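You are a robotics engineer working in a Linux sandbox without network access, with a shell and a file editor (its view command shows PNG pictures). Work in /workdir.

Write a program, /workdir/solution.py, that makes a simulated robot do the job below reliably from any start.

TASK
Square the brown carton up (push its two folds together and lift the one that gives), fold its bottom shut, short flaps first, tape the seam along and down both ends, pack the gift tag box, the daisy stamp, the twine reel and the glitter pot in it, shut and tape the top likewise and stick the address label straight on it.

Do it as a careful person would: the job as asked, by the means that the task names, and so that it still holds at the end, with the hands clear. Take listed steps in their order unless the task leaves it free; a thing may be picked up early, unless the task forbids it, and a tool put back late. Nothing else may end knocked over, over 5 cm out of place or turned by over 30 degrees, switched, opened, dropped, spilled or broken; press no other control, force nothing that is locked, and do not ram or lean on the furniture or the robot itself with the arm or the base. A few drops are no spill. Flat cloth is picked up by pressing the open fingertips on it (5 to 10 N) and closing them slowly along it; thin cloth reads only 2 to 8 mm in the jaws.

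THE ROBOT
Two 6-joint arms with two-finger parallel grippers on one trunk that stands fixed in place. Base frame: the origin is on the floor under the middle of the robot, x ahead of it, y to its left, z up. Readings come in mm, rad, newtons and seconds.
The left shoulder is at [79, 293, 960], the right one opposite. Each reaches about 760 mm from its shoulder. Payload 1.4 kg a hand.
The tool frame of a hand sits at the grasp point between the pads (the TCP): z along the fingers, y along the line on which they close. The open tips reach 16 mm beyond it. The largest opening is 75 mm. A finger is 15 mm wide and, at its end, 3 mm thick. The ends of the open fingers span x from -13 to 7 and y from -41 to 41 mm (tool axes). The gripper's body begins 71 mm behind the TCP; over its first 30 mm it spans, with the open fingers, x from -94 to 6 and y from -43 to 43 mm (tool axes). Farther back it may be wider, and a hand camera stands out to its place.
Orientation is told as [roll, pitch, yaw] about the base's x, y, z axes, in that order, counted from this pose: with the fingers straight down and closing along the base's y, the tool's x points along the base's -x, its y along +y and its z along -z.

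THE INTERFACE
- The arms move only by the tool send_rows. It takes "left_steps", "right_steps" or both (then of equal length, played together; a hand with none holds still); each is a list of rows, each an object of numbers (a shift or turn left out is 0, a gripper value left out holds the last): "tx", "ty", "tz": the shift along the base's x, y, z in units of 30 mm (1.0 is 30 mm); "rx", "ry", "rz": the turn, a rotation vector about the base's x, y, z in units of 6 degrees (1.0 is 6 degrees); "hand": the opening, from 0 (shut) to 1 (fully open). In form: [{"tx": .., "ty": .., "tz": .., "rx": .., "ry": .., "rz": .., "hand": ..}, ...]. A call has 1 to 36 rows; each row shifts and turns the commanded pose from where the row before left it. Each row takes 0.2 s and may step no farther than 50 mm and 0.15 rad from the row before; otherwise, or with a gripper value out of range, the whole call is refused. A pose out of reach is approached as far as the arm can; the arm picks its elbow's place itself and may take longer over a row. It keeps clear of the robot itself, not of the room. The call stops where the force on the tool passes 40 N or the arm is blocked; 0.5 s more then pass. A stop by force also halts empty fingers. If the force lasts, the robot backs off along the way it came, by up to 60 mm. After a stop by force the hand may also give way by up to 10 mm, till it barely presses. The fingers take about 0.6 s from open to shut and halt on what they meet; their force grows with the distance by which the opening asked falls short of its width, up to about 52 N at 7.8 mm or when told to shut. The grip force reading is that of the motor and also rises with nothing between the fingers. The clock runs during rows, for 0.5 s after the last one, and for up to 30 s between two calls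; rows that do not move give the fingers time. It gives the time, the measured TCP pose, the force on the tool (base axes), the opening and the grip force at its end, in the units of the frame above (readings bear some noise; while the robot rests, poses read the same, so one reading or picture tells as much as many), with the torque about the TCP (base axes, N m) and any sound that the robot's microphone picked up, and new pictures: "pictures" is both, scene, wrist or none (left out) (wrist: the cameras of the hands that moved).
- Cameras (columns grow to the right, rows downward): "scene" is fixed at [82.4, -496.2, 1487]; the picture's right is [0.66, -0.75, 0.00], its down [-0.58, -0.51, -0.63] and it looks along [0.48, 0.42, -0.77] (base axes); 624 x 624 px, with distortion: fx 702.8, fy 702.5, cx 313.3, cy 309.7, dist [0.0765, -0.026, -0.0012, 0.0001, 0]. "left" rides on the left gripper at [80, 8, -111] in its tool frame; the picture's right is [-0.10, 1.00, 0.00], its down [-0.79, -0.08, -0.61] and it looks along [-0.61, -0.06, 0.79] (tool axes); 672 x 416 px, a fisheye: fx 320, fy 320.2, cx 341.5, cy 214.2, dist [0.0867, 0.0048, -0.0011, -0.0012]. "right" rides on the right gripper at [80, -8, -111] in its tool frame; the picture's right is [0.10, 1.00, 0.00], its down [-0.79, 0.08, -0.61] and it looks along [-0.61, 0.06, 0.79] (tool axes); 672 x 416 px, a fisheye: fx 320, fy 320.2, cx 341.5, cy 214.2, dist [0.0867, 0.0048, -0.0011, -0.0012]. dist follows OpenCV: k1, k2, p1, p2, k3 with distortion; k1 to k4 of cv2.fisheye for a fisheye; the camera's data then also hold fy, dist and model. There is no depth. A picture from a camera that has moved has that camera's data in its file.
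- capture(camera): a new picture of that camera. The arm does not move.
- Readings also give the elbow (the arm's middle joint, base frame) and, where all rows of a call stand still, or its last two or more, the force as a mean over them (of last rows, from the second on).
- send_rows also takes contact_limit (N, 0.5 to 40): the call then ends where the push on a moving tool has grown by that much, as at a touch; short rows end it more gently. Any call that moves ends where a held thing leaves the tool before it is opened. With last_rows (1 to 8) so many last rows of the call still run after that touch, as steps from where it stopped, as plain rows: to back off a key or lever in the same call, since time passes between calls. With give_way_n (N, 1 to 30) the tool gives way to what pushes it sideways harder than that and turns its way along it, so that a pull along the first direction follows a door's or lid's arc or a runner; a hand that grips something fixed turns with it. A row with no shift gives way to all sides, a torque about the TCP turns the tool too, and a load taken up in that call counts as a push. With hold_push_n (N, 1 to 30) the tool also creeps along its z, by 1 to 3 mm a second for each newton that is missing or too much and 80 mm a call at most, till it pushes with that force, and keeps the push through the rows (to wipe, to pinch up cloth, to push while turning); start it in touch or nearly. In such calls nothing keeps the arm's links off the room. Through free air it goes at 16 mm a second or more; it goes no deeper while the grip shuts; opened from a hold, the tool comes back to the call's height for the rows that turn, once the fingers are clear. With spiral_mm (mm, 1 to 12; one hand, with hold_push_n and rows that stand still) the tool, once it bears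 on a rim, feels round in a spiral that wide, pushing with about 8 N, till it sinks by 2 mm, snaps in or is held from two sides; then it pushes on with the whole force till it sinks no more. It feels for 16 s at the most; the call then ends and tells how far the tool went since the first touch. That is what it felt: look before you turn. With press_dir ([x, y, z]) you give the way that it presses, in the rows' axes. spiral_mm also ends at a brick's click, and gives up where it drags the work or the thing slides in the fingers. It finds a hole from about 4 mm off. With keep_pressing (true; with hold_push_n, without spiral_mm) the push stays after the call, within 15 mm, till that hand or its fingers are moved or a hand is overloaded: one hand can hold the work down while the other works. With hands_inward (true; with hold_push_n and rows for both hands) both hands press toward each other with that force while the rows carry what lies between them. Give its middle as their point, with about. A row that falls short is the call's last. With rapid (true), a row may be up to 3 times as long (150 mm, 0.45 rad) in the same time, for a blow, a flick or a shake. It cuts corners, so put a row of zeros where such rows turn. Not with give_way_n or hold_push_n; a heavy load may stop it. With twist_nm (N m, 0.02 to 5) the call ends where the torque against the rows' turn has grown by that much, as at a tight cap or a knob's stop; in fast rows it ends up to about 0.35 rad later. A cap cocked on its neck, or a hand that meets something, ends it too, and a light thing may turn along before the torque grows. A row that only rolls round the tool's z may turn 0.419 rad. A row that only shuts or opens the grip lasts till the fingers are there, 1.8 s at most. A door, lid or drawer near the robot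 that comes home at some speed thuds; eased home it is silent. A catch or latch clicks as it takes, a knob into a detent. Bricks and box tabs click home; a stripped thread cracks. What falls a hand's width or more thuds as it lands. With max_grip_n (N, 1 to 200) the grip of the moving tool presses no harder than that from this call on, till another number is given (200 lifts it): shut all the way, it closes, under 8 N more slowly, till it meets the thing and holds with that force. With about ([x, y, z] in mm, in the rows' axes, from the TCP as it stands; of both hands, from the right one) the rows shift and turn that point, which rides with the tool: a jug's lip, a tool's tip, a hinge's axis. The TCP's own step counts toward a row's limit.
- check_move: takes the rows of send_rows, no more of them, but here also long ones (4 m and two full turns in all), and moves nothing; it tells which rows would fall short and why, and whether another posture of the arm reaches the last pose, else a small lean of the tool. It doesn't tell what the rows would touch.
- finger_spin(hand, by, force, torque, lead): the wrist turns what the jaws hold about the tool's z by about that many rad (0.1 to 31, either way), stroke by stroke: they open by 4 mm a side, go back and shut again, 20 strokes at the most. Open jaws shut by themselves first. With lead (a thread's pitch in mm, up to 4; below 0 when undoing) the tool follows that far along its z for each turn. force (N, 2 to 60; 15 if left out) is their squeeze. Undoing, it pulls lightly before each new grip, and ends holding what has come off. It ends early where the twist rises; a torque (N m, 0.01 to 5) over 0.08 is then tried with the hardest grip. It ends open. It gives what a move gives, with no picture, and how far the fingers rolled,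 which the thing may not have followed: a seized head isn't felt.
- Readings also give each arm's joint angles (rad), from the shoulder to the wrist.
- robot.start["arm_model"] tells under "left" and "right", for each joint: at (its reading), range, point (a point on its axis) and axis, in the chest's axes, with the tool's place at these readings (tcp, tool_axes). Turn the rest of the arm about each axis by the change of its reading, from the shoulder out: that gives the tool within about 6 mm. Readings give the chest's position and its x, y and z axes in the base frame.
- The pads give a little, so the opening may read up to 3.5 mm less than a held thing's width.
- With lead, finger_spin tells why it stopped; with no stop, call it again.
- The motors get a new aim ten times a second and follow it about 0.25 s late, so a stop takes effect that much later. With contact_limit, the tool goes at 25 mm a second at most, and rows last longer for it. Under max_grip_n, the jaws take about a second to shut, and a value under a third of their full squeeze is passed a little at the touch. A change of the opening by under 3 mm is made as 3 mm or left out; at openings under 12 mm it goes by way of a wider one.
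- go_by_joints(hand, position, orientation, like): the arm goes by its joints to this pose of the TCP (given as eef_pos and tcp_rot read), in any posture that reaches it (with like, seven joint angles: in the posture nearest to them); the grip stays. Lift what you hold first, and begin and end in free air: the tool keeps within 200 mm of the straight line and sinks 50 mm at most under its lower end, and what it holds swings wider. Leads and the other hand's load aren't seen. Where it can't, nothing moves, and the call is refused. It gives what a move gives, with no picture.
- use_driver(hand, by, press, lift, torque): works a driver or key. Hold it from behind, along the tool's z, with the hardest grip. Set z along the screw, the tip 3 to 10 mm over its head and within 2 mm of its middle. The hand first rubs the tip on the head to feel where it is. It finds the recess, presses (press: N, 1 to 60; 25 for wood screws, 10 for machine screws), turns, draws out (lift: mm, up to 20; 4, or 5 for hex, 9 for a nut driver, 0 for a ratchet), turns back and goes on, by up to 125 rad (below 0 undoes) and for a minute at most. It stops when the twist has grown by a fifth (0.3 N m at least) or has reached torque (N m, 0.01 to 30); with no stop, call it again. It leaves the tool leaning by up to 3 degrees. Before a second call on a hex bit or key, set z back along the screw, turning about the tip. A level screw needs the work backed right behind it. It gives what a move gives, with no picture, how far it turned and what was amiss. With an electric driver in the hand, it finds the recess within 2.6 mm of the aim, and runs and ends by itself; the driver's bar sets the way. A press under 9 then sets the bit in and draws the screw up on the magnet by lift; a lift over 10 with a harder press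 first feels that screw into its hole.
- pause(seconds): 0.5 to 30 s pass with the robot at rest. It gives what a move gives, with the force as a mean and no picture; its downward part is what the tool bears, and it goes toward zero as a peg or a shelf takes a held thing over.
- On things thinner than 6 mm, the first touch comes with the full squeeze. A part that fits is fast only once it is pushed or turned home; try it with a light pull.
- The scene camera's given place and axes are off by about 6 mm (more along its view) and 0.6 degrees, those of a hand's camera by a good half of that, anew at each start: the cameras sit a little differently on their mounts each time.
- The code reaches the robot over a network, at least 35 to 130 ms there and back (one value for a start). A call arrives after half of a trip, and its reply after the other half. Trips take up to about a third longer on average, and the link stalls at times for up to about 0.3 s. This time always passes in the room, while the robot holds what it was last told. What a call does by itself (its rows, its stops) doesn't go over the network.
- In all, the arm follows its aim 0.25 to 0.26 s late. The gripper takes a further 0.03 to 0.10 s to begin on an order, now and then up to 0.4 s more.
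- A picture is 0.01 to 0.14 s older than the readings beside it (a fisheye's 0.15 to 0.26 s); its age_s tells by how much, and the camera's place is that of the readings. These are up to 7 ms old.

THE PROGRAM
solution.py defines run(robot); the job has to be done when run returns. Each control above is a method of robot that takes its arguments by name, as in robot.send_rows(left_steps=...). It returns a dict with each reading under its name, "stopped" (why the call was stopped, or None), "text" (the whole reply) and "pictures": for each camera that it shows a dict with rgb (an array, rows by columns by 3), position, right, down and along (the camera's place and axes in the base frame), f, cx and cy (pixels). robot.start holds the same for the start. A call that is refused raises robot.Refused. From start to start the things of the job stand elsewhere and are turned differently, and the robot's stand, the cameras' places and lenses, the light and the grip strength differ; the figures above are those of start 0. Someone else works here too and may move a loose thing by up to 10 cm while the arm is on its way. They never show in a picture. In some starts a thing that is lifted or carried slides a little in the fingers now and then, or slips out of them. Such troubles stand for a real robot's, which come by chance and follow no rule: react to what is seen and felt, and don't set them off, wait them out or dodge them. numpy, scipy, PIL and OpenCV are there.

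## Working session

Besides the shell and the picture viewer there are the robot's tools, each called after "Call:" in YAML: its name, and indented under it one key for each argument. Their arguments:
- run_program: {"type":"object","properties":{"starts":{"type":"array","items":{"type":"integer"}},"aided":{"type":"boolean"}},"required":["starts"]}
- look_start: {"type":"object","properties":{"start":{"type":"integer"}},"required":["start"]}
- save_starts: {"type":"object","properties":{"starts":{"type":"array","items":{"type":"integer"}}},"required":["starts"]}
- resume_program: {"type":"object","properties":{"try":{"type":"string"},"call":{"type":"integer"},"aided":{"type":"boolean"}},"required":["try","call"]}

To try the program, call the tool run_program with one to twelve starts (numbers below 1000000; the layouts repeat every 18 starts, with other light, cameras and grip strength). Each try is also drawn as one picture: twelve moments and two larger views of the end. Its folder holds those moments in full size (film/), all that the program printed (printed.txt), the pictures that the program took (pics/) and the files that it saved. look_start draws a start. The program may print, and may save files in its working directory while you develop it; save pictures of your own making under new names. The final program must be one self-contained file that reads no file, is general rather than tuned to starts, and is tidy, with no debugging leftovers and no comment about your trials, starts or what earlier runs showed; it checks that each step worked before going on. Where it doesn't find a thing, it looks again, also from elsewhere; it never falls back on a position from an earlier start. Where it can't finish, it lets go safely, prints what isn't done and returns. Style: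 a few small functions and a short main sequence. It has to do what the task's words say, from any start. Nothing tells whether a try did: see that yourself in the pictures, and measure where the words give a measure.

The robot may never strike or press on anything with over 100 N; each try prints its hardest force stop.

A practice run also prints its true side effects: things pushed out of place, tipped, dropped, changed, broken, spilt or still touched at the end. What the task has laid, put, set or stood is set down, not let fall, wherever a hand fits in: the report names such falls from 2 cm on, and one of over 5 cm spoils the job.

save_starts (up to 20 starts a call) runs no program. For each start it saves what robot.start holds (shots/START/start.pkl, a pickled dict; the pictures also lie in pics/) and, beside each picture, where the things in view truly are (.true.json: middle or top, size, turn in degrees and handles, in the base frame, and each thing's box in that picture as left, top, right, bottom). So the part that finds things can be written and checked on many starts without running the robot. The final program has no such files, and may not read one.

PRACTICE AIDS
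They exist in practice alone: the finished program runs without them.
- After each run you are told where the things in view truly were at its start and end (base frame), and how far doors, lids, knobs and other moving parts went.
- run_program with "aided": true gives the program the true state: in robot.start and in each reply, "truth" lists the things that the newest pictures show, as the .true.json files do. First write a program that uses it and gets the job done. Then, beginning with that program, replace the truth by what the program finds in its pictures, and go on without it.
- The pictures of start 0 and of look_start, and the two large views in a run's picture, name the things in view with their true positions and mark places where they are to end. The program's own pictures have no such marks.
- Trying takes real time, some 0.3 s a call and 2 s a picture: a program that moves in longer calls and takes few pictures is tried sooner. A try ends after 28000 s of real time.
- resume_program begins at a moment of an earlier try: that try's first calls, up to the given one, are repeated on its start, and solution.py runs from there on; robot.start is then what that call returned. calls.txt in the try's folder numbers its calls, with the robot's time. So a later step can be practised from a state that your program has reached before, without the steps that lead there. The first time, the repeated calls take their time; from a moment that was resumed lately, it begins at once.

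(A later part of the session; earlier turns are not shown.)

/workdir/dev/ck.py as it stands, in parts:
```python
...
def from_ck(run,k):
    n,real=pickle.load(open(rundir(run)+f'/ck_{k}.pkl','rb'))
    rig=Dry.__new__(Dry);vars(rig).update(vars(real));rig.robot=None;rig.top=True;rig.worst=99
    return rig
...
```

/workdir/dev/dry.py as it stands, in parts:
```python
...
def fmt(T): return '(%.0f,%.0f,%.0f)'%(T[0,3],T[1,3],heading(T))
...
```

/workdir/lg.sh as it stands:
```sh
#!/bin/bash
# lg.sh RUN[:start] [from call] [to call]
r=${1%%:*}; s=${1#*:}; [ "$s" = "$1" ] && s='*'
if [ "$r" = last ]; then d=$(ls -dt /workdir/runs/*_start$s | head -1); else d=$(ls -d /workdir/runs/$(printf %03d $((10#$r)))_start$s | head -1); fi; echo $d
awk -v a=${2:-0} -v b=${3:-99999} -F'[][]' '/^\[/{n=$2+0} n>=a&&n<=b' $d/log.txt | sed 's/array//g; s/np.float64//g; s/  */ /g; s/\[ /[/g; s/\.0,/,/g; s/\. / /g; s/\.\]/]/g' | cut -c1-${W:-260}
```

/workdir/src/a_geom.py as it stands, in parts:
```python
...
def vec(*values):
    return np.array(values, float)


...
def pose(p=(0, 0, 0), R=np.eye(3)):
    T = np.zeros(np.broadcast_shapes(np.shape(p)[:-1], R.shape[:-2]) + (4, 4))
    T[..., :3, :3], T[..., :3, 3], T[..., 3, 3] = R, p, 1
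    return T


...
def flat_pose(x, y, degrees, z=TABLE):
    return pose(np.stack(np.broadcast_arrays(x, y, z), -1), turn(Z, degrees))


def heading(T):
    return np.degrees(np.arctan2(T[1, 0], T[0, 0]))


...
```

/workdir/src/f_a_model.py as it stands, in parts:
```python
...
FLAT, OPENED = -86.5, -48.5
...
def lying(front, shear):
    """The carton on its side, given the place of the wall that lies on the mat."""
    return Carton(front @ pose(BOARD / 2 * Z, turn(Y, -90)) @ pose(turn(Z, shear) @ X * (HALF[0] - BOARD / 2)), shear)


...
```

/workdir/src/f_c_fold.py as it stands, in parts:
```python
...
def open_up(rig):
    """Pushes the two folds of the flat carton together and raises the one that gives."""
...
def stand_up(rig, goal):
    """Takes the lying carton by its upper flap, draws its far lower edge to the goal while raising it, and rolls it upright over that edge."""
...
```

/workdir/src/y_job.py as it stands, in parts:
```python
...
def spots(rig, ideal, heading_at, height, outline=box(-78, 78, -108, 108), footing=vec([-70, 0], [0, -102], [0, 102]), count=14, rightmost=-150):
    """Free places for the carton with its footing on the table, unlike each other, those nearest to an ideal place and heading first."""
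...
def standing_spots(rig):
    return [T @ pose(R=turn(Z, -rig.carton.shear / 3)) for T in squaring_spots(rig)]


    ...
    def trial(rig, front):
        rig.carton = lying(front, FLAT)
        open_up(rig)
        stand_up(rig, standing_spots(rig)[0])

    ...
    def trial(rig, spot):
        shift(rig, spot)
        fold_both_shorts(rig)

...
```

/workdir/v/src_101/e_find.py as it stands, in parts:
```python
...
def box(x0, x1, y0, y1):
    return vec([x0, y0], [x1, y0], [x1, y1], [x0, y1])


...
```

```bash
cd /workdir; cat src/f_b_see.py src/e_find.py src/e_cal.py; cat dev/harness.py; cat dev/d1.py
```

```text
# ---------------------------------------------------------------- seeing the carton

def hidden(eye, points, blocks):
    """Whether the line from the eye to each point passes through a block."""
    found = np.zeros(len(points), bool)
    for T, half in blocks:
        start = apply(T, eye)
        ends = (np.stack([-half, half])[:, None] - start) / (apply(T, points) - start + 1e-9)
        found |= ends.min(0).max(1) < np.minimum(ends.max(0).min(1), 1)
    return found


def outline(view, blocks):
    """Points on the visible rims of blocks: each one's block, its place in that block, the way out of it, and whether only the room lies beyond."""
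    eye, marks = view.T[:3, 3], []
    for k, (T, half) in enumerate(blocks):
        for axis, signs in itertools.product(np.nonzero(half > 10)[0], ((1, 1), (1, -1), (-1, 1), (-1, -1))):
            corner = np.insert(signs, axis, 0)
            if (corner * apply(T, eye) > half).sum() == 1:
                for local in corner * half + np.arange(4 - half[axis], half[axis] - 3, 7)[:, None] * np.eye(3)[axis]:
                    out = unit(np.cross(T[axis, :3], apply(inv(T), local) - eye))
                    marks.append((k, local, out * np.sign(out @ (corner @ T[:3, :3]))))
    owners, places, outs = map(np.array, zip(*marks))
    points = on_blocks(blocks, owners, places)
    seen = ~hidden(eye, points + 0.3 * outs + 3 * unit(eye - points), blocks)
    return owners[seen], places[seen], outs[seen], ~hidden(eye, 2 * (points + 2.5 * outs) - eye, blocks)[seen]


def on_blocks(blocks, owners, places):
    frames = inv(np.array([T for T, _ in blocks], float))[owners]
    return np.einsum("nij,nj->ni", frames[:, :3, :3], places) + frames[:, :3, 3]


def varied(carton, x):
    """The carton shifted by x[0:2], turned by x[2], sheared by x[3] and with its upper flaps bent by x[4:8]."""
    middle = carton.T[:3, 3]
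    slant = (turn(Z, carton.shear + x[3]) - turn(Z, carton.shear)) @ X * (HALF[0] - BOARD / 2)
    other = carton.moved(pose(middle + (*x[:2], 0), turn(Z, x[2])) @ pose(-middle) @ carton.T @ pose(slant), carton.shear + x[3])
    for (kind, side), more in zip(PANELS, x[4:]):
        other.folds[kind, side, 1] += more
    return other


def search_carton(view, carton, reach, turns, shear):
    """The carton with this shear, at that place nearby where its outline lies on edges and parts brown from the rest best."""
    kind = cv2.blur((2 * tan(view) - 1) * view.clear, (3, 3))
    tones = tones_of(view)
    edges = cv2.blur(np.minimum(np.linalg.norm(cv2.morphologyEx(tones, cv2.MORPH_GRADIENT, np.ones((3, 3))), axis=2) / 0.3, 1), (5, 5)) * view.clear
    shifts = vec(*itertools.product(*[np.arange(-reach, reach + 1, max(reach / 22, 6))] * 2, [0]))
    options = []
    for turned in turns:
        blocks = varied(carton, (0, 0, turned, shear - carton.shear)).blocks()
        owners, places, outs, outer = outline(view, blocks)
        points, outs = on_blocks(blocks, owners, places)[outer][::2] + shifts[:, None], outs[outer][::2]
        scores = (view.sample(kind, points - 5 * outs) - view.sample(kind, points + 5 * outs) + view.sample(edges, points)).mean(1)
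        scores -= np.linalg.norm(shifts, axis=1) / 1000 + abs(turned) / 300
        options.append((scores.max(), (*shifts[scores.argmax(), :2], turned, shear - carton.shear)))
    return varied(carton, max(options)[1])


def find_edges(view, tones, carton, reach):
    """For the points of the outline that no arm hides: their blocks, places, ways out, the strongest edge near each, its weight, and which are outer ones."""
    blocks = carton.blocks()
    owners, places, outs, outer = outline(view, blocks)
    points, across = on_blocks(blocks, owners, places), np.arange(-reach - 1.5, reach + 1.6, 0.5)
    along = unit(np.cross(outs, points - view.T[:3, 3]))[:, None, None] * vec(-3, -1, 1, 3)[:, None]
    patch = points[:, None, None] + outs[:, None, None] * across[:, None, None] + along
    colours = view.sample(tones, patch).mean(2)
    steps = np.linalg.norm(colours[:, 6:] - colours[:, :-6], axis=2)
    top = (steps * (1 - 0.5 * (across[3:-3] / reach) ** 2)).argmax(1)
    weights = np.clip(steps[np.arange(len(top)), top] / 0.3, 0, 1) * (top > 0) * (top < steps.shape[1] - 1)
    seen = view.sample(view.clear, patch).min((1, 2)) > 0.5
    return [part[seen] for part in (owners, places, outs, points + across[3:-3][top, None] * outs, weights, outer)]


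def tones_of(view):
    """Brightness and two colour differences, in which an edge counts the same in light and in shade."""
    r, g, b = np.log(cv2.split(cv2.GaussianBlur(view.rgb.astype(np.float32), (0, 0), 0.7) + 12))
    return np.dstack([0.2 * (r + g + b), r - g, (r + g) / 2 - b])


def fit_carton(view, carton):
    """Fits the carton to the edges in a picture. Returns it, and how much of its outline was found and how much was missed."""
    x, tones = np.zeros(8), tones_of(view)
    spread = vec(20, 20, 10, 4 if carton.stands() else 0.01 + 0.5 * (carton.shear > -80), *[6 if carton.folds[kind, side, 1] < 70 else 0.01 for kind, side in PANELS])
    for reach in (9, 7, 5, 3, 3):
        owners, places, outs, found, weights, outer = find_edges(view, tones, varied(carton, x), reach)

        def misses(x):
            return np.r_[weights * (0.6 + 0.4 * outer) * ((on_blocks(varied(carton, x).blocks(), owners, places) - found) * outs).sum(1), 2 * x / spread]

        fit = least_squares(misses, x, lambda x: np.column_stack([misses(x + 0.2 * e) for e in np.eye(8)]) / 0.2 - misses(x)[:, None] / 0.2,
                            loss="soft_l1", f_scale=0.7, x_scale=spread, max_nfev=6)
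        x = fit.x
    good = (np.abs(fit.fun[:-8]) < 1.5 * weights) & (weights > 0.25)
    return varied(carton, x), good[outer].sum(), (~good)[outer].sum()


def flap_angle(view, carton, kind, side):
    """The angle of an upper flap at which the carton's edges show best."""
    tones, options = tones_of(view), []
    for angle in range(-12, 136 if kind == "short" else int(carton.folds[kind, side, 1]) + 3, 3):
        trial = carton.moved()
        trial.folds[kind, side, 1] = angle
        options.append(((find_edges(view, tones, trial, 2.5)[4] - 0.3).sum() - abs(angle - carton.folds[kind, side, 1]) / 15, angle))
    return max(options)[1]


def tape_shown(view, carton):
    """How much of the shut seams shows tape, less how much of them shows none: 1 for a whole seam."""
    seams = vec(*itertools.product((-10, 10), range(-95, 96, 10), (1, -1)))
    points = apply(carton.T, seams * (1, 1, TOP + 2))
    shown = vec(*[carton.folds["long", 1, end] == 90 for end in seams[:, 2]]) * ~hidden(view.T[:3, 3], points, carton.blocks())
    return 2 * np.mean(shown * view.sample((2 * np.float32(coloured(view, (15, 45), (0.62, 1))) - 1) * view.clear, points[None]))


def sight_carton(view, carton, shears=None, others=(), widths=2):
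    """The carton as a picture shows it, sought first where it was and then ever farther, also as one of the others. None, if it does not show well."""
    fits, guesses = [], [(carton, shear) for shear in shears or [carton.shear]]
    guesses += [(other, shear) for other in others for shear in (UNSQUARED if other.shear < -20 else [other.shear])]
    for reach, turns, doubt in ((18, (-6, 0, 6), 0), (114, range(-36, 37, 6), 25), (220, range(-72, 73, 9), 35))[:widths]:
        fits += [(*fit_carton(view, search_carton(view, guess, reach, turns, shear)), doubt, guess) for guess, shear in guesses if doubt or guess is carton]
        fitted, found, missed, _, guess = max(fits, key=lambda fit: fit[1] - fit[2] - fit[3] - 2 * abs(fit[0].shear - fit[4].shear)
                                              + (75 * tape_shown(view, fit[0]) if others else 0))
        note("  fit", reach, [(round(f[0].shear), *f[1:3]) for f in fits])
        if found > 50 + 4 * missed:
            break
    return guess.moved(fitted.T, fitted.shear) if found > 45 + 1.4 * missed else None


def locate(rig, shears=()):
    """Measures where the carton is, and how the flaps stand that have been worked on. If an arm is in the way, the free hands go aside first."""
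    if rig.robot is None:
        return
    for aside in (False, True):
        rig.rest(*[arm for arm in rig.arms if aside and arm.taken_at is None])
        view = rig.look()
        seen = sight_carton(view, rig.carton, shears or [rig.carton.shear + more for more in (0, -15, 15)[:1 + 2 * aside]], rig.or_else, 2 + aside)
        if seen and (aside or view.sample(view.clear, apply(seen.T, HALF * vec(*itertools.product((-1, 0, 1), repeat=3)))[None]).mean() > 0.6 + 0.2 * bool(rig.unsure)):
            break
    rig.expect(seen, "the carton is not to be seen as it should stand")
    for kind, side in rig.unsure:
        seen.folds[kind, side, 1] = flap_angle(view, seen, kind, side)
    rig.or_else, rig.unsure = [], []
    located(rig, view, seen)
    vars(rig.carton).update(vars(seen))


def glance(rig):
    """Measures the carton without moving an arm, if enough of it shows."""
    view = rig.robot and rig.look()
    seen = view and sight_carton(view, rig.carton)
    if seen:
        located(rig, view, seen)
        vars(rig.carton).update(vars(seen))


def approach(rig, plans, within_mm=2):
    """Takes hands to the first poses of their plans, and makes sure that the carton has not been moved meanwhile."""
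    first, *others = plans
    rig.rest(*[arm for arm in others if room_left(first, first.joints(plans[first][0])[0], arm_blocks(arm)) < 25])
    for arm, plan in plans.items():
        rig.travel(arm, plan[0], within=within_mm)
    seen = rig.robot and sight_carton(rig.look(), rig.carton)
    note("approach", seen and gap(seen.T, rig.carton.T))
    rig.expect(not seen or within(seen.T, rig.carton.T, 12, 6), "the carton was moved")


# ---------------------------------------------------------------- finding things by their colours and shapes

def box(x0, x1, y0, y1):
    return vec([x0, y0], [x1, y0], [x1, y1], [x0, y1])


def disc(radius, at=(0, 0)):
    return at + radius * turn(Z, np.arange(0, 360, 10))[:, :2, 0]


def coloured(view, hues=(0, 360), saturations=(0, 1), values=(0, 1), gaps=1):
    """The pixels of a colour, with gaps of so many pixels closed."""
    h, s, v = hsv(view.rgb)
    mask = ((h - hues[0]) % 360 <= hues[1] - hues[0]) & (s >= saturations[0]) & (s <= saturations[1]) & (v >= values[0]) & (v <= values[1])
    return cv2.morphologyEx(np.uint8(mask), cv2.MORPH_CLOSE, cv2.getStructuringElement(cv2.MORPH_ELLIPSE, (int(gaps) | 1,) * 2)) > 0


def darker(view, reach):
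    """The pixels that are much darker than most within so many pixels."""
    light = view.rgb.max(2)
    return light < 0.75 * cv2.medianBlur(light, 2 * int(reach / 2) + 3)


def layers_of(name, view, scale):
    """A thing as layers from the bottom up, each (the pixels of its colour if it has one, bottom, top, outline). Scale is in pixels a mm."""
    if name == "gun":
        blue, orange = coloured(view, (195, 290), (0.1, 1), (0.12, 1)), coloured(view, (12, 45), (0.55, 1), (0.25, 1))
        return [(blue, 14, 14, box(-153, -20, -28, -4)), (orange, -24, 24, disc(54, (37, 12))), (blue, 27, 27, disc(37, (37, 12)))]
    if name == "feeder":
        return [(coloured(view, saturations=(0, 0.5), values=(0, 0.4)), -70, -5, box(-30, 82, -55, 55)), *layers_of("label", view, scale)]
    if name == "label":
        return [(coloured(view, saturations=(0, 0.2), values=(0.55, 1), gaps=12 * scale), 0, 0, box(-57, 57, -38, 38))]
    if name == "tray":
        return [(tan(view) + green(view) == 0, 6, 6, box(-90, 90, -90, 90))]
    if name == "gift tag box":
        return [(coloured(view, (165, 200), (0.22, 1), (0.12, 1), 16 * scale), 0, 28, box(-35, 35, -22.5, 22.5))]
    if name == "daisy stamp":
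        return [(coloured(view, (15, 55), (0.2, 0.7), (0.36, 1)), 4, 25, box(-25, 25, -18, 18)), (coloured(view, (-60, 90), values=(0, 0.38)), 25, 25, disc(12))]
    if name == "twine reel":
        return [(coloured(view, (-25, 14), (0.45, 1), (0.1, 1)), 2, 32, disc(18.5)), (None, 33, 34, disc(22)), (darker(view, 20 * scale), 34, 34, disc(4.8))]
    return [(coloured(view, (30, 60), (0.62, 1), (0.2, 1)), 0, 23, disc(19)), (coloured(view, (0, 360), (0, 0.25), (0, 0.4), 9 * scale), 23, 34, disc(20))]


def stamps_of(parts, size, rim):
    """Patterns for layers, each given as polygons and hiding those after it: positive inside it, negative on a rim around it."""
    ring, drawn, stamps = cv2.getStructuringElement(cv2.MORPH_ELLIPSE, (2 * rim + 1,) * 2), np.zeros((size, size), np.uint8), []
    for polygons in parts:
        above = drawn.copy()
        for polygon in polygons:
            cv2.fillPoly(drawn, [np.int32(16 * polygon)], 1, shift=4)
        shape = np.float32(drawn - above)
        inner, outer = shape - 0.7 * cv2.erode(shape, ring), cv2.dilate(shape, ring) - shape
        stamps.append((inner / (inner.sum() + 1) - outer / (outer.sum() + 1)) * np.sqrt(inner.sum()))
    return stamps


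def match(view, name, guess, reach, angles, step, rim=8):
    """The pose near a guess in which a thing fits a picture best, and how well it fits where it is not hidden: 1 is perfect."""
    eye = apply(inv(guess), view.T[:3, 3])
    layers = layers_of(name, view, view.focal[0] / np.linalg.norm(eye))[::-1]
    level = layers[0][2]
    slices = [[eye[:2] + (outline @ turn(Z, angle)[:2, :2].T - eye[:2]) * ((eye[2] - level) / (eye[2] - np.linspace(bottom, top, 12)))[:, None, None]
               for _, bottom, top, outline in layers] for angle in angles]
    size = int((max(np.abs(part).max() for parts in slices for part in parts) + rim) / step) + 1
    span = step * np.arange(-size - int(reach / step), size + int(reach / step) + 1)
    telling = [k for k, layer in enumerate(layers) if layer[0] is not None]
    charts = np.array([view.rectify((2 * layers[k][0].astype(np.float32) - 1) * view.clear, guess @ pose(level * Z), span, span) for k in telling])
    stamps = np.array([stamps_of([part / step + size for part in parts], 2 * size + 1, int(rim / step)) for parts in slices])[:, telling]
    scores = np.array([sum(cv2.matchTemplate(*pair, cv2.TM_CCORR) for pair in zip(charts, each)) / np.abs(each).sum() for each in stamps])
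    scores -= np.abs(angles)[:, None, None] / 3000
    top = np.unravel_index(scores.argmax(), scores.shape)
    nearby = tuple(slice(max(i - 3, 0), i + 4) for i in top)
    k, row, column = np.array(ndimage.center_of_mass(np.maximum(scores[nearby] - scores[top] + 0.02, 0))) + [part.start for part in nearby]
    products = stamps[top[0]] * charts[:, top[1]:top[1] + 2 * size + 1, top[2]:top[2] + 2 * size + 1]
    shown = np.abs(products[-1]).sum() >= 0.25 * np.abs(stamps[top[0], -1]).sum()
    place = guess @ flat_pose(span[size] + step * column, span[size] + step * row, np.interp(k, range(len(angles)), angles), 0)
    return place, shown * products.sum() / max(np.abs(products).sum(), 0.6 * np.abs(stamps[top[0]]).sum())


def spot(view, name, guess, reach=150):
    """Searches a picture for a thing, first widely and then finely. If it fits badly, the picture is tried lighter and darker."""
    widest, fits = {"twine reel": 0, "glitter pot": 0, "gift tag box": 90, "daisy stamp": 90}.get(name, 40), []
    for gain in (1, 1.55, 0.75):
        shown = copy.copy(view)
        shown.tint(gain)
        place, _ = match(shown, name, guess, reach, np.arange(-widest, widest + 1, 5), 2)
        fits.append(match(shown, "label" if name == "feeder" else name, place, 8, np.arange(-6, 7) if widest else [0], 0.8))
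        if fits[-1][1] > 0.62:
            break
    return max(fits, key=lambda fit: fit[1])


def find_leaflet(view, mat):
    """The frame of the leaning leaflet, at its lower edge."""
    xs, ys = np.arange(90, 300, 2.0), np.arange(-120, 160, 5.0)
    white = view.rectify(coloured(view, saturations=(0, 0.22), values=(0.4, 1)).astype(np.float32), mat, xs, ys)
    edge = xs[np.argmax(cv2.blur(white, (5, 1)) > 0.7, axis=1)] - 3
    slope, place = stats.siegelslopes(edge, ys)
    return mat @ flat_pose(place, 0, -np.degrees(np.arctan(slope)), 0) @ pose(-10 * X, turn(Y, 42))


def find(rig, name, arm=None, reach=150):
    """Looks for a thing near where it was thought to be, with the scene camera or a hand's. Tells whether it was seen."""
    if rig.robot is None:
        return True
    view = rig.look(arm)
    place, score = spot(view, name, rig.places[name], reach)
    noted(rig, name, view, place, score)
    seen = score > (0.38 if within(place, rig.places[name], 22, 10) else 0.48)
    if seen:
        rig.places[name] = place
    return seen


def reach_for(rig, arm, name, way_to, opening):
    """Brings the open hand over a thing, looks from there and follows it if it has been moved. Returns the way down to it."""
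    rig.grip({arm: opening})
    for again in range(4):
        place = rig.places[name]
        way = way_to(place)
        rig.travel(arm, way[0], within=2)
        high = apply(way[0], (80, 0, -111))[2] > TABLE + 120
        if not (high and find(rig, name, arm, 110) or find(rig, name) or again):
            rig.rest(arm)
            seek(rig, name)
        elif within(place, rig.places[name], 10, 8):
            return rig.places[name] @ inv(place) @ way
    raise Trouble(f"the {name} does not stay in one place")


def set_free(rig, arm, opening, away):
    """Opens the hand on a thing that it has set down, notes its place and draws back."""
    name, place = arm.load, arm.goal @ inv(arm.grip)
    arm.unload()
    rig.go({arm: [arm.goal]})
    rig.grip({arm: opening}, max_grip_n=200)
    rig.move({arm: away}, speed=15, within=6)
    rig.places[name] = flat_pose(*place[:2, 3], heading(place), TABLE + (29 if name == "gun" else 2))


def put_back(rig, arm):
    """Sets the thing in a hand down where it was taken."""
    rig.travel(arm, above(arm, arm.taken_at, 30), speed=25)
    rig.move({arm: arm.taken_at}, speed=6)
    set_free(rig, arm, min(arm.width / 75 + 0.35, 1), above(arm, arm.taken_at, 50))


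def survey_poses(rig, arm, mount):
    """Hand poses of varied posture from which the camera sees the bare part of the mat."""
    poses = []
    for tilt, swing, roll, height in ((5, 0, 0, 270), (10, 25, 55, 250), (25, -10, 85, 300), (0, -25, 30, 230),
                                      (30, 0, -10, 330), (5, -25, -55, 250), (20, 15, -85, 290), (0, 25, -30, 230)):
        options = []
        for more in range(0, 50, 5):
            for spot in ((60, 0), (60, 100), (60, -100), (0, 0), (0, 130), (0, -130), (-80, 130), (-80, -130)):
                target = apply(rig.mat, (*spot, 0))
                R = turn(Z, arm.bearing(target)) @ turn(Y, -tilt - more) @ turn(X, swing) @ turn(Z, roll) @ DOWN
                look = R @ mount[:3, :3] @ unit(vec(0, -0.3, 1))
                T = pose(target + look * height / max(-look[2], 0.5) * -1 - R @ mount[:3, 3], R)
                if arm.margin(T) > 0.12 and T[2, 3] > TABLE + 110 and apply(inv(rig.mat), T[:3, 3])[0] < 60 and T[0, 3] > 220:
                    options.append((more + np.hypot(spot[0] - 60, spot[1]) / 8, T))
        if options:
            poses.append(min(options, key=lambda option: option[0])[1])
    return poses


def fit_errors(arm, shots, level_mm):
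    """Fits the arm's errors to the places of its camera, which are sure to so many mm in the level. Returns the shots that agree."""
    def misses(x):
        pairs = [(view.T, arm.camera(view, reading, x * SPREAD)) for view, reading in shots]
        return np.reshape([np.r_[(B - A)[:3, 3] / (level_mm, level_mm, 0.6), rotvec((inv(A) @ B)[:3, :3]) / 0.002] for A, B in pairs], (-1, 6))

    x = np.zeros(len(SPREAD))
    for loss in ("soft_l1", "linear"):
        x = least_squares(lambda x: np.r_[misses(x).ravel(), x], x, loss=loss, max_nfev=25).x
        shots = [shot for shot, miss in zip(shots, misses(x)) if np.linalg.norm(miss) < 7]
    arm.errors = x * SPREAD
    return shots


def fit_arm(arm, shots, mat, chart):
    """Fits the arm's errors to its pictures of the mat, whose cells are told apart by all of them together. Returns how many agree."""
    shots = fit_errors(arm, [(view, reading) for view, reading in shots if lock_hand_view(view, mat)], 30)
    if not shots:
        return 0
    offs = vec(*[(view.T - arm.camera(view, reading))[:3, 3] @ mat[:3, :2] for view, reading in shots])
    common = np.angle(np.exp(2j * np.pi * offs / GRID).sum(0)) * GRID / (2 * np.pi)
    for (view, _), cells in zip(shots, np.round((common - offs) / GRID)):
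        view.T = pose(mat[:3, :2] @ cells * GRID) @ view.T
    scores = sum(outline_scores(view, mat, chart) for view, _ in shots)
    note("cells", CELLS[scores.argmax()], np.sort(scores)[-3:] - scores.max())
    for view, _ in shots:
        view.T = pose(mat[:3, :2] @ CELLS[scores.argmax()]) @ view.T
    return len(fit_errors(arm, shots, 0.6))


def calibrate(rig):
    """Measures the scene camera and both arms against the mat."""
    rig.park(rig.right, 90)
    rig.park(rig.left)
    rig.gains = 1
    scene = rig.look()
    rig.gains = balance([scene])
    scene.tint(rig.gains)
    rig.mat = find_mat(scene)
    rig.expect(rig.mat is not None, "the cutting mat was not found")
    rig.scene_camera = scene.T
    chart = mat_map(scene, rig.mat)
    for arm in rig.arms:
        rig.park(arm)
        arm.gains = 1
        mount = inv(arm.reading) @ rig.look(arm).told
        shots = []
        for T in survey_poses(rig, arm, mount):
            rig.follow({arm: [T]}, speed=45)
            arm.accept()
            shots.append((rig.look(arm), arm.reading))
        arm.gains = balance([view for view, _ in shots])
        for view, _ in shots:
            view.tint(arm.gains)
        agree = fit_arm(arm, shots, rig.mat, chart)
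        note(arm.side, len(shots), agree, np.degrees(arm.errors[:6]), arm.errors[6:9], arm.errors[12:15])
        rig.expect(agree >= 4, f"the {arm.side} arm could not be measured against the mat")
        rig.park(arm)


# ---- development harness
import pickle, json, os, time, traceback, sys, types, base64
np.set_printoptions(precision=1, suppress=True, linewidth=200)
MOD = sys.modules['job'] = types.ModuleType('job')
for _n, _c in list(globals().items()):
    if isinstance(_c, type) and _c.__module__ == __name__:
        _c.__module__ = 'job'; setattr(MOD, _n, _c)
class Counted:
    def __init__(self, robot, n=0):
        self._r, self.n, self.start, self.Refused, self.last, self.t = robot, n, robot.start, robot.Refused, robot.start, 0
    def __getattr__(self, name):
        f = getattr(self._r, name)
        def g(**kw):
            self.n += 1
            r = f(**kw)
            self.last = r; self.t = r.get('t', self.t)
            with open('trace.txt', 'a') as o:
                o.write(f"{self.n} t={self.t} {name} {[(k, len(v) if 'steps' in k else v) for k, v in kw.items()]} {where()} stopped={r.get('stopped')} " + ' '.join(f"{s[0].upper()} {r.get(s+'_eef_pos')} F{r.get(s+'_wrist_force')} w{r.get(s+'_gripper_width')}" for s in ('left', 'right') if s+'_steps' in kw) + ' ' + ' | '.join(l for l in r['text'].split('\n') if not any(l.startswith(w) for w in ('t:', 'left_', 'right_', 'chest', 'left joints allow', 'right joints allow', 'taken'))) + '\n')
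            if 'truth' in r:
                with open('truth.pkl', 'ab') as o: pickle.dump((self.n, self.t, r['truth']), o)
            return r
        return g
def where():
    f, names = sys._getframe(2), []
    while f and f.f_code.co_name not in ('persist', 'run'):
        if f.f_code.co_name not in ('play', 'follow', 'go', 'g', 'note', '<lambda>', '<dictcomp>', '<listcomp>', 'adopt', 'choose', 'either'): names.append(f.f_code.co_name)
        f = f.f_back
    return '/'.join(names[::-1])
ROBOT, DEPTH, T0 = [None], [0], time.time()
def note(*a):
    if DEPTH[0] and a[0] != 'rehearsed': return
    if a and isinstance(a[0], str) and a[0] in ('plan', 'STOPPED'): a = (*a, where())
    with open('log.txt', 'a') as o:
        print(f'[{ROBOT[0].n}]', *a, file=o)
_rehearsed = rehearsed
def rehearsed(*a, **k):
    DEPTH[0] += 1
    try: return _rehearsed(*a, **k)
    finally: DEPTH[0] -= 1
def real(f):
    def g(rig, *a, **k):
        if rig.robot is not None:
            try: return f(rig, *a, **k)
            except Exception: note('HOOK FAILED', traceback.format_exc())
    return g
_take = Rig.take
def take(rig, reply):
    _take(rig, reply)
    try:
        for a in rig.arms:
            t = a.load and {t['name']: t for t in reply.get('truth', [])}.get(TRUE.get(a.load, a.load))
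            if t:
                with open('held.pkl', 'ab') as o: pickle.dump((rig.robot.n, a.load, a.now(), a.grip, a.width, t), o)
    except Exception: pass
Rig.take = take
def checkpoint(rig, name):
    r, rig.robot = rig.robot, None
    reply, rig.reply = rig.reply, None
    pickle.dump((r.n, rig), open(f'ck_{name}.pkl', 'wb'))
    rig.robot, rig.reply = r, reply
    note('CHECKPOINT', name, 't', r.t, 'real %.0f cpu %.0f' % (time.time() - T0, time.process_time()))
def begin(robot):
    if not CK:
        ROBOT[0] = Counted(robot)
        return Rig(ROBOT[0])
    n, rig = pickle.loads(base64.b64decode(CK))
    rig.robot = ROBOT[0] = Counted(robot, n)
    fresh = Rig(ROBOT[0])
    for k, v in vars(fresh).items(): vars(rig).setdefault(k, v)
    for a in rig.arms:
        for k, v in vars(fresh.left).items(): vars(a).setdefault(k, v)
    rig.take(rig.robot.pause(seconds=0.5))
    return rig
def things(rig):
    return {t['name'].replace('brown carton ', ''): t for t in rig.robot.last.get('truth', [])}
def angles_of(T):
    return ' '.join(f"{''.join(w[0] for w in n.split()[:2])}{t['now']:.0f}" for n, t in sorted(T.items(), key=lambda i: i[0].split()[1:]) if 'now' in t and abs(t['now']) > 2 and n not in ('right wall', 'back wall'))
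def keep(rig, view, name, **more):
    d = dict(vars(view)); d['rgb'] = cv2.imencode('.png', view.rgb[..., ::-1])[1]; d['clear'] = cv2.imencode('.png', np.uint8(view.clear * 255))[1]
    pickle.dump(dict(view=d, truth=things(rig), carton=rig.carton, places=rig.places, arms={a.side: (a.now(), a.q, a.width) for a in rig.arms}, **more), open(f'v_{rig.robot.n:04d}_{name}.pkl', 'wb'))
@real
def snap(rig, name, arm=None):
    if SNAPS or name == 'trouble':
        keep(rig, rig.look(arm), name)
    brief(rig, name)
@real
def brief(rig, *more):
    T = things(rig); c = T.get('brown carton')
    note('   ', *([vec(*c['centre']), c['yaw'], c['tilt']] if c else []), angles_of(T), *more)
@real
def gunlog(rig):
    R = rig.right; G = inv(rig.carton.T) @ R.now() @ inv(R.grip)
    brief(rig, 'roller', apply(G, ROLLER), 'th %.0f' % (np.degrees(np.arctan2(G[2, 0], G[1, 0])) % 360), 'F', R.force, rig.sounds[-60:].replace('heard:', ''))
TRUE = {'gun': 'blue tape gun', 'feeder': 'address label', 'label': 'address label', 'tray': 'picking tray'}
@real
def noted(rig, name, view, place, score):
    t = things(rig).get(TRUE.get(name, name))
    keep(rig, view, 'find_' + name.split()[-1], thing=name, place=place, score=score)
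    note('find', name, 'hand' if view.fisheye else 'scene', 'score %.2f' % score, 'moved', gap(rig.places[name], place), *(['err', place[:2, 3] - t['centre'][:2], '%.1f' % wrap(heading(place) - t['yaw'], 90)] if t else []))
@real
def located(rig, view, seen):
    T = things(rig); c = T.get('brown carton')
    keep(rig, view, 'carton', seen=seen)
    errs = []
    if c:
        errs = ['err', min([seen.wall('long', s)[:3, 3] - c['centre'] for s in (1, -1)], key=np.linalg.norm), '%.1f' % wrap(np.degrees(np.arctan2(seen.T[1, 1], seen.T[0, 1])) - c['yaw'], 180), 'tilt', c['tilt']]
    note('located', seen.T[:3, 3], 'shear %.1f' % seen.shear, 'moved', gap(rig.carton.T, seen.T), *errs, 'flaps', vec(*[seen.folds[k, s, 1] for k, s in PANELS]), angles_of(T))
@real
def troubled(rig, trouble):
    note('TROUBLE', trouble, '/'.join(f.name for f in traceback.extract_tb(trouble.__traceback__)))
    snap(rig, 'trouble')
    rig.troubles = vars(rig).get('troubles', 0) + 1
    if rig.troubles > MOST_TROUBLES: raise SystemExit
def drive(robot):
    rig = begin(robot)
    try:
        for k, (words, step) in enumerate(STEPS):
            if vars(rig).get('stage', 0) <= k <= STOP:
                rig.stage = k
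                checkpoint(rig, str(k)); note('=====', words)
                if not persist(rig, step):
                    note('GAVE UP', words); print('GAVE UP', k, words); return
                rig.stage = k + 1
        checkpoint(rig, str(rig.stage)); note('ALL DONE'); print('done up to', rig.stage)
    except SystemExit: print('exit at', rig.stage)
    except Exception:
        note('CRASH', traceback.format_exc()); print('CRASH', rig.stage, traceback.format_exc()[-300:])
run, STOP, SNAPS, MOST_TROUBLES = drive, 99, True, 4
from dry import *
def job(rig,s):
    first,last=int(os.environ.get('FROM',2)),int(os.environ.get('TO',99))
    if first>2: vars(rig).update(pickle.load(open(f'/tmp/dry_{s}_{first}.pkl','rb')))
    for k,(words,fn) in enumerate(STEPS):
        if first<=k<=last:
            pickle.dump(vars(rig),open(f'/tmp/dry_{s}_{k}.pkl','wb'))
            LOG.append(f'|{k}{fn.__name__}');t=time.time()
            if VERB[0]: print('  ',words)
            fn(rig)
            LOG.append(fmt(inv(rig.mat)@rig.places['gun'] if 'gun' in fn.__name__ else rig.carton.T)*(k in(4,6,7,9,10,11,12))+('t%.0f'%(time.time()-t))*(time.time()-t>20))
    pickle.dump(vars(rig),open(f'/tmp/dry_{s}_{last+1}.pkl','wb'))
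main(job)
```

```bash
cd /workdir; cat dev/ck.py dev/dry.py dev/t97.py; cat build.sh; ls runs | tail -30; W=200 ./lg.sh 102:38 | tail -30
```

```text
from dry import *
def from_ck(run,k):
    n,real=pickle.load(open(rundir(run)+f'/ck_{k}.pkl','rb'))
    rig=Dry.__new__(Dry);vars(rig).update(vars(real));rig.robot=None;rig.top=True;rig.worst=99
    return rig
if __name__=='__main__':
    rig=from_ck(sys.argv[1],sys.argv[2]);VERB[0]=len(sys.argv)>4
    print('carton',fmt(rig.carton.T),'gun',fmt(rig.places['gun']),'leaflet',fmt(inv(rig.mat)@rig.places['leaflet']))
    try:
        for words,f in STEPS[int(sys.argv[2]):int(sys.argv[3])+1]: LOG.append('|'+f.__name__);f(rig)
    except Trouble as e: print(e)
    print(' '.join(LOG))
"""Kinematic rehearsal of the job's steps in all layouts."""
from common import *
import time,traceback
g=load();globals().update({k:v for k,v in g.items() if k[:2]!='__'})
LAY=pickle.load(open('/workdir/dev/layouts.pkl','rb'))
def true_layout(s):
    d=dict(LAY[s]);t=truth(s)
    mat=d['mat']
    off=vec(-10,-2,0)
    def P(n,z,dy=90):
        return flat_pose(*(vec(*t[n]['centre'])+off)[:2],heading(mat)+wrap(t[n]['yaw']+dy-heading(mat),180),z)
    if 'address label' in t: d['label']=P('address label',815)
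    else: d['label']=mat@pose((80,310,75))
    if 'picking tray' in t: d['tray']=P('picking tray',740)
    else: d['tray']=mat@pose((-100,320,0))
    return d
LOG=[];VERB=[False]
class Dry(Rehearsal):
    def adopt(s,arm,merit,mark,path):
        if s.top: LOG.append('%s%.0f'%(arm.side[0],mark)+'!'*int(mark<0))
        if VERB[0]: print('     ','' if s.top else '   (trial)',sys._getframe(1).f_code.co_name,sys._getframe(2).f_code.co_name,arm.side,'%.1f %.1f'%(merit,mark))
        return path if s.top else Rehearsal.adopt(s,arm,merit,mark,path)
    def expect(s,fact,words):
        if not fact and 'no place' in words: raise Trouble(words)
    def travel(s,arm,goal,things=(),**k):
        try: Rehearsal.travel(s,arm,goal,things)
        except Trouble:
            if VERB[0]: print('      NOWAY',arm.side,sys._getframe(1).f_code.co_name,sys._getframe(2).f_code.co_name)
            if not s.top: raise
            LOG.append('NOWAY'+arm.side[0]+'!');s.move({arm:goal})
def trial(rig,least):
    t=Dry(rig,least);t.top=False;return t
def note(*a):
    if a[0]=='rehearsed': LOG.append('<%s:%s>'%(a[2][0] if a[2] else '',a[3]))
    if a[0]=='strength' and sys._getframe(1).f_locals['rig'].top: LOG.append('S%d/%d,%.2f,%.2f'%a[1:])
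g['note']=note;g['Rehearsal']=trial
for n in ('snap','brief','gunlog','located','noted'): g[n]=lambda *a,**k:None
def setup(s):
    d=true_layout(s)
    rig=Dry.__new__(Dry);rig.robot=None;rig.top=True;rig.worst=99;rig.least=-2.5
    rig.left,rig.right=rig.arms=Arm('left'),Arm('right');rig.mat=mat=d['mat'];rig.scene_camera=pose(start(s)['pictures']['scene']['position']);rig.or_else=[];rig.unsure=[];rig.packed={};rig.sounds=''
    for a in rig.arms: a.goal=a.aim=a.reading=pose((270,-a.sign*300,1010),turn(Y,-15)@DOWN);a.q=a.wanted=a.joints(a.goal)[0];a.width=40;a.force=np.zeros(3)
    rig.places={"table":mat,"room":mat,"trunk":np.eye(4),"leaflet":d['leaflet']@pose(-10*X,turn(Y,42)),"gun":d['gun'],"feeder":d['label'],"label":d['label'],"tray":d['tray']}
    rig.places.update({n:d['tray']@pose((x,y,4),turn(Z,90)) for n,(x,y) in zip(GOODS,((42,38),(-42,-42),(-42,42),(42,-47)))})
    rig.homes={};rig.carton=lying(flat_pose(*d['flat'][:2,3],heading(d['flat'])),FLAT)
    rig.rest(*rig.arms)
    return rig
Arm.accept=lambda s:None
def fmt(T): return '(%.0f,%.0f,%.0f)'%(T[0,3],T[1,3],heading(T))
def main(job):
    ss=[int(x) for x in sys.argv[1].split(',')] if len(sys.argv)>1 and sys.argv[1]!='all' else range(18)
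    VERB[0]=len(sys.argv)>2 and sys.argv[2]=='v'
    def one(s):
        LOG.clear();rig=setup(s);t=time.time()
        try: job(rig,s)
        except Trouble as e: LOG.append('TROUBLE '+str(e))
        print(s,' '.join(LOG),'cpu%.0f'%(time.time()-t),flush=True)
    ss=list(ss)
    if len(ss)>1 and os.fork()==0:
        for s in ss[1::2]: one(s)
        os._exit(0)
    for s in (ss[::2] if len(ss)>1 else ss): one(s)
    if len(ss)>1: os.wait()
from dry import *
for s in map(int,sys.argv[1].split(',')):
  rig=setup(13); vars(rig).update(pickle.load(open(f'/tmp/dry_13_11.pkl','rb')))
  o=setup(s); rig.mat=o.mat; rig.places={k:v for k,v in o.places.items() if k in rig.places}
  M=inv(rig.mat); c=rig.carton; z=c.T[2,3]
  rig.rest(*rig.arms)
  def mark(t,f):
    t.worst=99
    try: f(t); return '%5.1f       '%t.worst
    except Trouble as e: return '%5.0f@%-6s'%(t.worst,[x.name for x in traceback.extract_tb(e.__traceback__) if x.name not in('adopt','choose','either')][-1][:6])
  def taping(t):
    t.places.pop('gun'); t.right.goal=pose(t.right.base,turn(Z,t.right.bearing(t.carton.T[:3,3])-35))@pose((330,0,-40),DOWN); hold_gun(t.right,WORK_GRIP); tape(t)
  for T in spots(rig, (455, -120), lambda place: rig.right.bearing(place) + 27, z - TABLE, count=7, rightmost=-30):
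        def fresh(far=0,near=0,packed=True):
            t=trial(rig,-2.5); t.carton.T=T; t.packed=t.packed if packed else {}
            t.carton.folds['long',1,1],t.carton.folds['long',-1,1]=far,near
            return t
        print(s,fmt(M@T),'%.0f'%(heading(T)-rig.right.bearing(T[:3,3])),'bend near',mark(fresh(packed=0),lambda t:bend(t,'long',-1)),'far',mark(fresh(0,32,0),lambda t:bend(t,'long',1)),
          '| press00',mark(fresh(),press_long),'32',mark(fresh(32,32),press_long),'| tape',mark(fresh(52,52),taping),flush=True)
#!/bin/bash
# usage: build.sh experiment [checkpoint file]
cd /workdir; cat src/[a-y]*.py dev/harness.py $1 > solution.py
if [ -n "$2" ]; then echo "CK = '$(base64 -w0 $2)'" >> solution.py; grep "CHECKPOINT $(basename $2 .pkl | cut -c4-) " $(dirname $2)/log.txt; else echo "CK = ''" >> solution.py; fi
python3 -m py_compile solution.py
100_start2
100_start3
100_start4
100_start7
100_start8
100_start9
101_start18
101_start19
101_start20
101_start21
101_start22
101_start26
101_start27
101_start28
101_start30
101_start31
101_start33
101_start35
102_start36
102_start37
102_start38
102_start40
102_start41
102_start43
102_start45
102_start46
102_start48
102_start49
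102_start50
102_start51
[59] NEW False
[63] find gun scene score 0.72 moved [37.9 12.5]
[64] find feeder scene score 0.93 moved [29.1 0.8] err [-11.8 3.2] 1.2
[65] find tray scene score 0.64 moved [21.6 10.7] err [-9.9 0.5] 0.1
[66] find gift tag box scene score 0.82 moved [55.6 1.9] err [-11.7 2.2] -1.8
[67] find daisy stamp scene score 0.88 moved [59.5 2.3] err [-11 0.8] -2.2
[68] find twine reel scene score 0.90 moved [61.4 0 ] err [-12 1.5] 0.1
[69] find glitter pot scene score 0.71 moved [61.9 0 ] err [-11 4.9] 0.1
[69] CHECKPOINT 2 t 98.2 real 158 cpu 18
[69] ===== open the carton
[70] fit 18 [(-86, np.int64(226), np.int64(28)), (-85, np.int64(224), np.int64(21)), (-71, np.int64(146), np.int64(106)), (-58, np.int64(115), np.int64(124)), (-49, np.int64(129), np.int64(93)), (-38,
[70] located [376.9 -99.7 748.2] shear -85.2 moved [12.1 1.7] err [-9.9 4.7 -0.2] 0.1 tilt 0 flaps [0 0 0 0] 
[70] TROUBLE there is no place where the hands can do the work persist/erect/lay_out/rehearsed/rehearsed
[71] [384 -28 742] -88.0 0 trouble
[78] fit 18 [(-86, np.int64(226), np.int64(28)), (-85, np.int64(238), np.int64(5)), (-69, np.int64(140), np.int64(114)), (-58, np.int64(119), np.int64(123)), (-49, np.int64(126), np.int64(100)), (-38,
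[78] located [376.7 -99.8 748.8] shear -84.7 moved [0.6 0 ] err [-10.1 4.5 -0.2] 0.1 tilt 0 flaps [0 0 0 0] 
[78] TROUBLE there is no place where the hands can do the work persist/erect/lay_out/rehearsed/rehearsed
[79] [384 -28 742] -88.0 0 trouble
[86] fit 18 [(-86, np.int64(229), np.int64(25)), (-85, np.int64(231), np.int64(13)), (-69, np.int64(137), np.int64(117)), (-58, np.int64(117), np.int64(123)), (-49, np.int64(131), np.int64(95)), (-38,
[86] located [376.8 -99.8 748.4] shear -85.0 moved [0.4 0 ] err [-10 4.6 -0.2] 0.1 tilt 0 flaps [0 0 0 0] 
[86] TROUBLE there is no place where the hands can do the work persist/erect/lay_out/rehearsed/rehearsed
[87] [384 -28 742] -88.0 0 trouble
[94] fit 18 [(-86, np.int64(230), np.int64(24)), (-85, np.int64(223), np.int64(21)), (-69, np.int64(142), np.int64(112)), (-58, np.int64(118), np.int64(123)), (-49, np.int64(132), np.int64(93)), (-38,
[94] located [377.5 -99 746.4] shear -86.5 moved [2.2 0.2] err [-9.5 5.6 -0.2] 0.3 tilt 0 flaps [0 0 0 0] 
[94] TROUBLE there is no place where the hands can do the work persist/erect/lay_out/rehearsed/rehearsed
[95] [384 -28 742] -88.0 0 trouble
[102] fit 18 [(-86, np.int64(225), np.int64(29)), (-85, np.int64(231), np.int64(13)), (-69, np.int64(137), np.int64(118)), (-58, np.int64(118), np.int64(122)), (-49, np.int64(96), np.int64(106)), (-38
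[102] located [376.8 -99.8 748.6] shear -84.9 moved [2.4 0.2] err [-10.1 4.6 -0.2] 0.1 tilt 0 flaps [0 0 0 0] 
[102] TROUBLE there is no place where the hands can do the work persist/erect/lay_out/rehearsed/rehearsed
[103] [384 -28 742] -88.0 0 trouble
```

```bash
cd /workdir/dev; time OMP_NUM_THREADS=1 python3 ck.py 102:38 2 2 v | cut -c1-150 | tail -90
```

```text
carton (370,-110,0) gun (432,-375,13) leaflet (185,-0,1)
         (trial) choose plan_opening right 98.4 2.4
         (trial) plan_opening open_up left 98.1 0.2
         (trial) open_up trial right 0.0 2.1
         (trial) either stand_up right -14.8 -13.7
         (trial) choose plan_opening right 86.3 2.5
         (trial) plan_opening open_up left 95.6 0.2
         (trial) open_up trial right 0.0 1.1
         (trial) either stand_up right -2.9 -1.8
         (trial) choose plan_opening right -17.9 -16.5
there is no place where the hands can do the work
|erect
real	0m3.219s
user	0m3.102s
sys	0m0.096s
```

```bash
cd /workdir/dev; cat > t98.py <<'E'
from ck import *
rig=from_ck(sys.argv[1],2)
others = [T @ pose(75 * Y) for T in spots(rig, (410, -210), lambda _: heading(rig.mat) / 3, 0, box(-127, 127, -180, 180), vec([-30, -35], [-60, 180]))]
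print([fmt(T@pose(-75*Y)) for T in others], {k:fmt(v) for k,v in rig.places.items()})
print([fmt(T) for T in standing_spots(rig)])
for x in (395,410,425,440):
  for y in (-105,-85):
    for h in (-12,0,12):
        t=trial(rig,-99);t.carton=lying(flat_pose(x,y,h)@pose(75*Y),FLAT)
        t.worst=99
        try: open_up(t)
        except Trouble as e: print(x,y,h,e); continue
        a=t.worst;out=[]
        for sp in standing_spots(t)[:3]:
            u=trial(t,-99);u.worst=99
            try: stand_up(u,sp);out.append('%.1f'%u.worst)
            except Trouble as e: out.append('T%.1f'%u.worst)
        print(x,y,h,'open %.1f'%a,out,flush=True)
E
time OMP_NUM_THREADS=1 python3 t98.py 102:38
```

```text
['(365,-113,12)', '(405,-103,12)'] {'table': '(425,-93,0)', 'room': '(425,-93,0)', 'trunk': '(0,0,0)', 'leaflet': '(610,-92,2)', 'gun': '(432,-375,13)', 'feeder': '(499,189,1)', 'tray': '(330,208,11)', 'gift tag box': '(363,253,99)', 'daisy stamp': '(296,160,99)', 'twine reel': '(279,242,101)', 'glitter pot': '(380,172,101)', 'label': '(499,189,1)'}
['(395,-83,41)', '(425,-63,43)', '(425,-103,39)', '(375,-53,44)', '(375,-113,38)', '(355,-83,41)', '(395,-83,29)', '(395,-83,53)', '(405,-33,46)', '(406,-133,36)', '(455,-83,41)', '(445,-33,46)', '(446,-133,36)', '(335,-53,44)']
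395 -105 -12 open -8.5 ['2.0', '0.3', '1.8']
395 -105 0 open -0.4 ['2.8', '1.6', '2.9']
395 -105 12 open -11.0 ['4.1', '4.8', '3.7']
395 -85 -12 open -11.9 ['2.0', '0.3', '1.8']
395 -85 0 open -4.1 ['2.8', '1.6', '2.9']
395 -85 12 open 0.0 ['4.0', 'T2.1', 'T2.1']
410 -105 -12 open -10.6 ['3.7', '1.7', '3.3']
410 -105 0 open -1.6 ['T3.6', 'T2.6', 'T3.4']
410 -105 12 open -17.1 ['6.3', '5.8', '3.5']
410 -85 -12 open -11.8 ['3.7', '1.7', '3.3']
410 -85 0 open -3.6 ['3.6', '2.6', '3.4']
410 -85 12 open -0.4 ['6.3', 'T2.7', 'T2.8']
425 -105 -12 open -13.8 ['3.2', '2.1', '2.9']
425 -105 0 open -3.6 ['4.7', '2.7', '3.8']
425 -105 12 open -17.1 ['6.3', '6.0', '4.6']
425 -85 -12 open -17.0 ['3.2', '2.1', '2.9']
425 -85 0 open -7.0 ['4.8', '2.7', '4.2']
425 -85 12 open -3.9 ['6.2', '5.9', '3.1']
440 -105 -12 open -17.1 ['4.7', '5.3', '4.1']
440 -105 0 open -10.5 ['6.4', '6.0', '4.2']
440 -105 12 open -17.8 ['6.4', '6.1', '2.7']
440 -85 -12 open -18.4 ['4.7', '5.3', '4.1']
440 -85 0 open -9.5 ['4.9', '6.0', '4.3']
440 -85 12 open -7.3 ['6.4', '6.1', '3.5']
real	2m50.492s
user	2m48.678s
sys	0m0.553s
```

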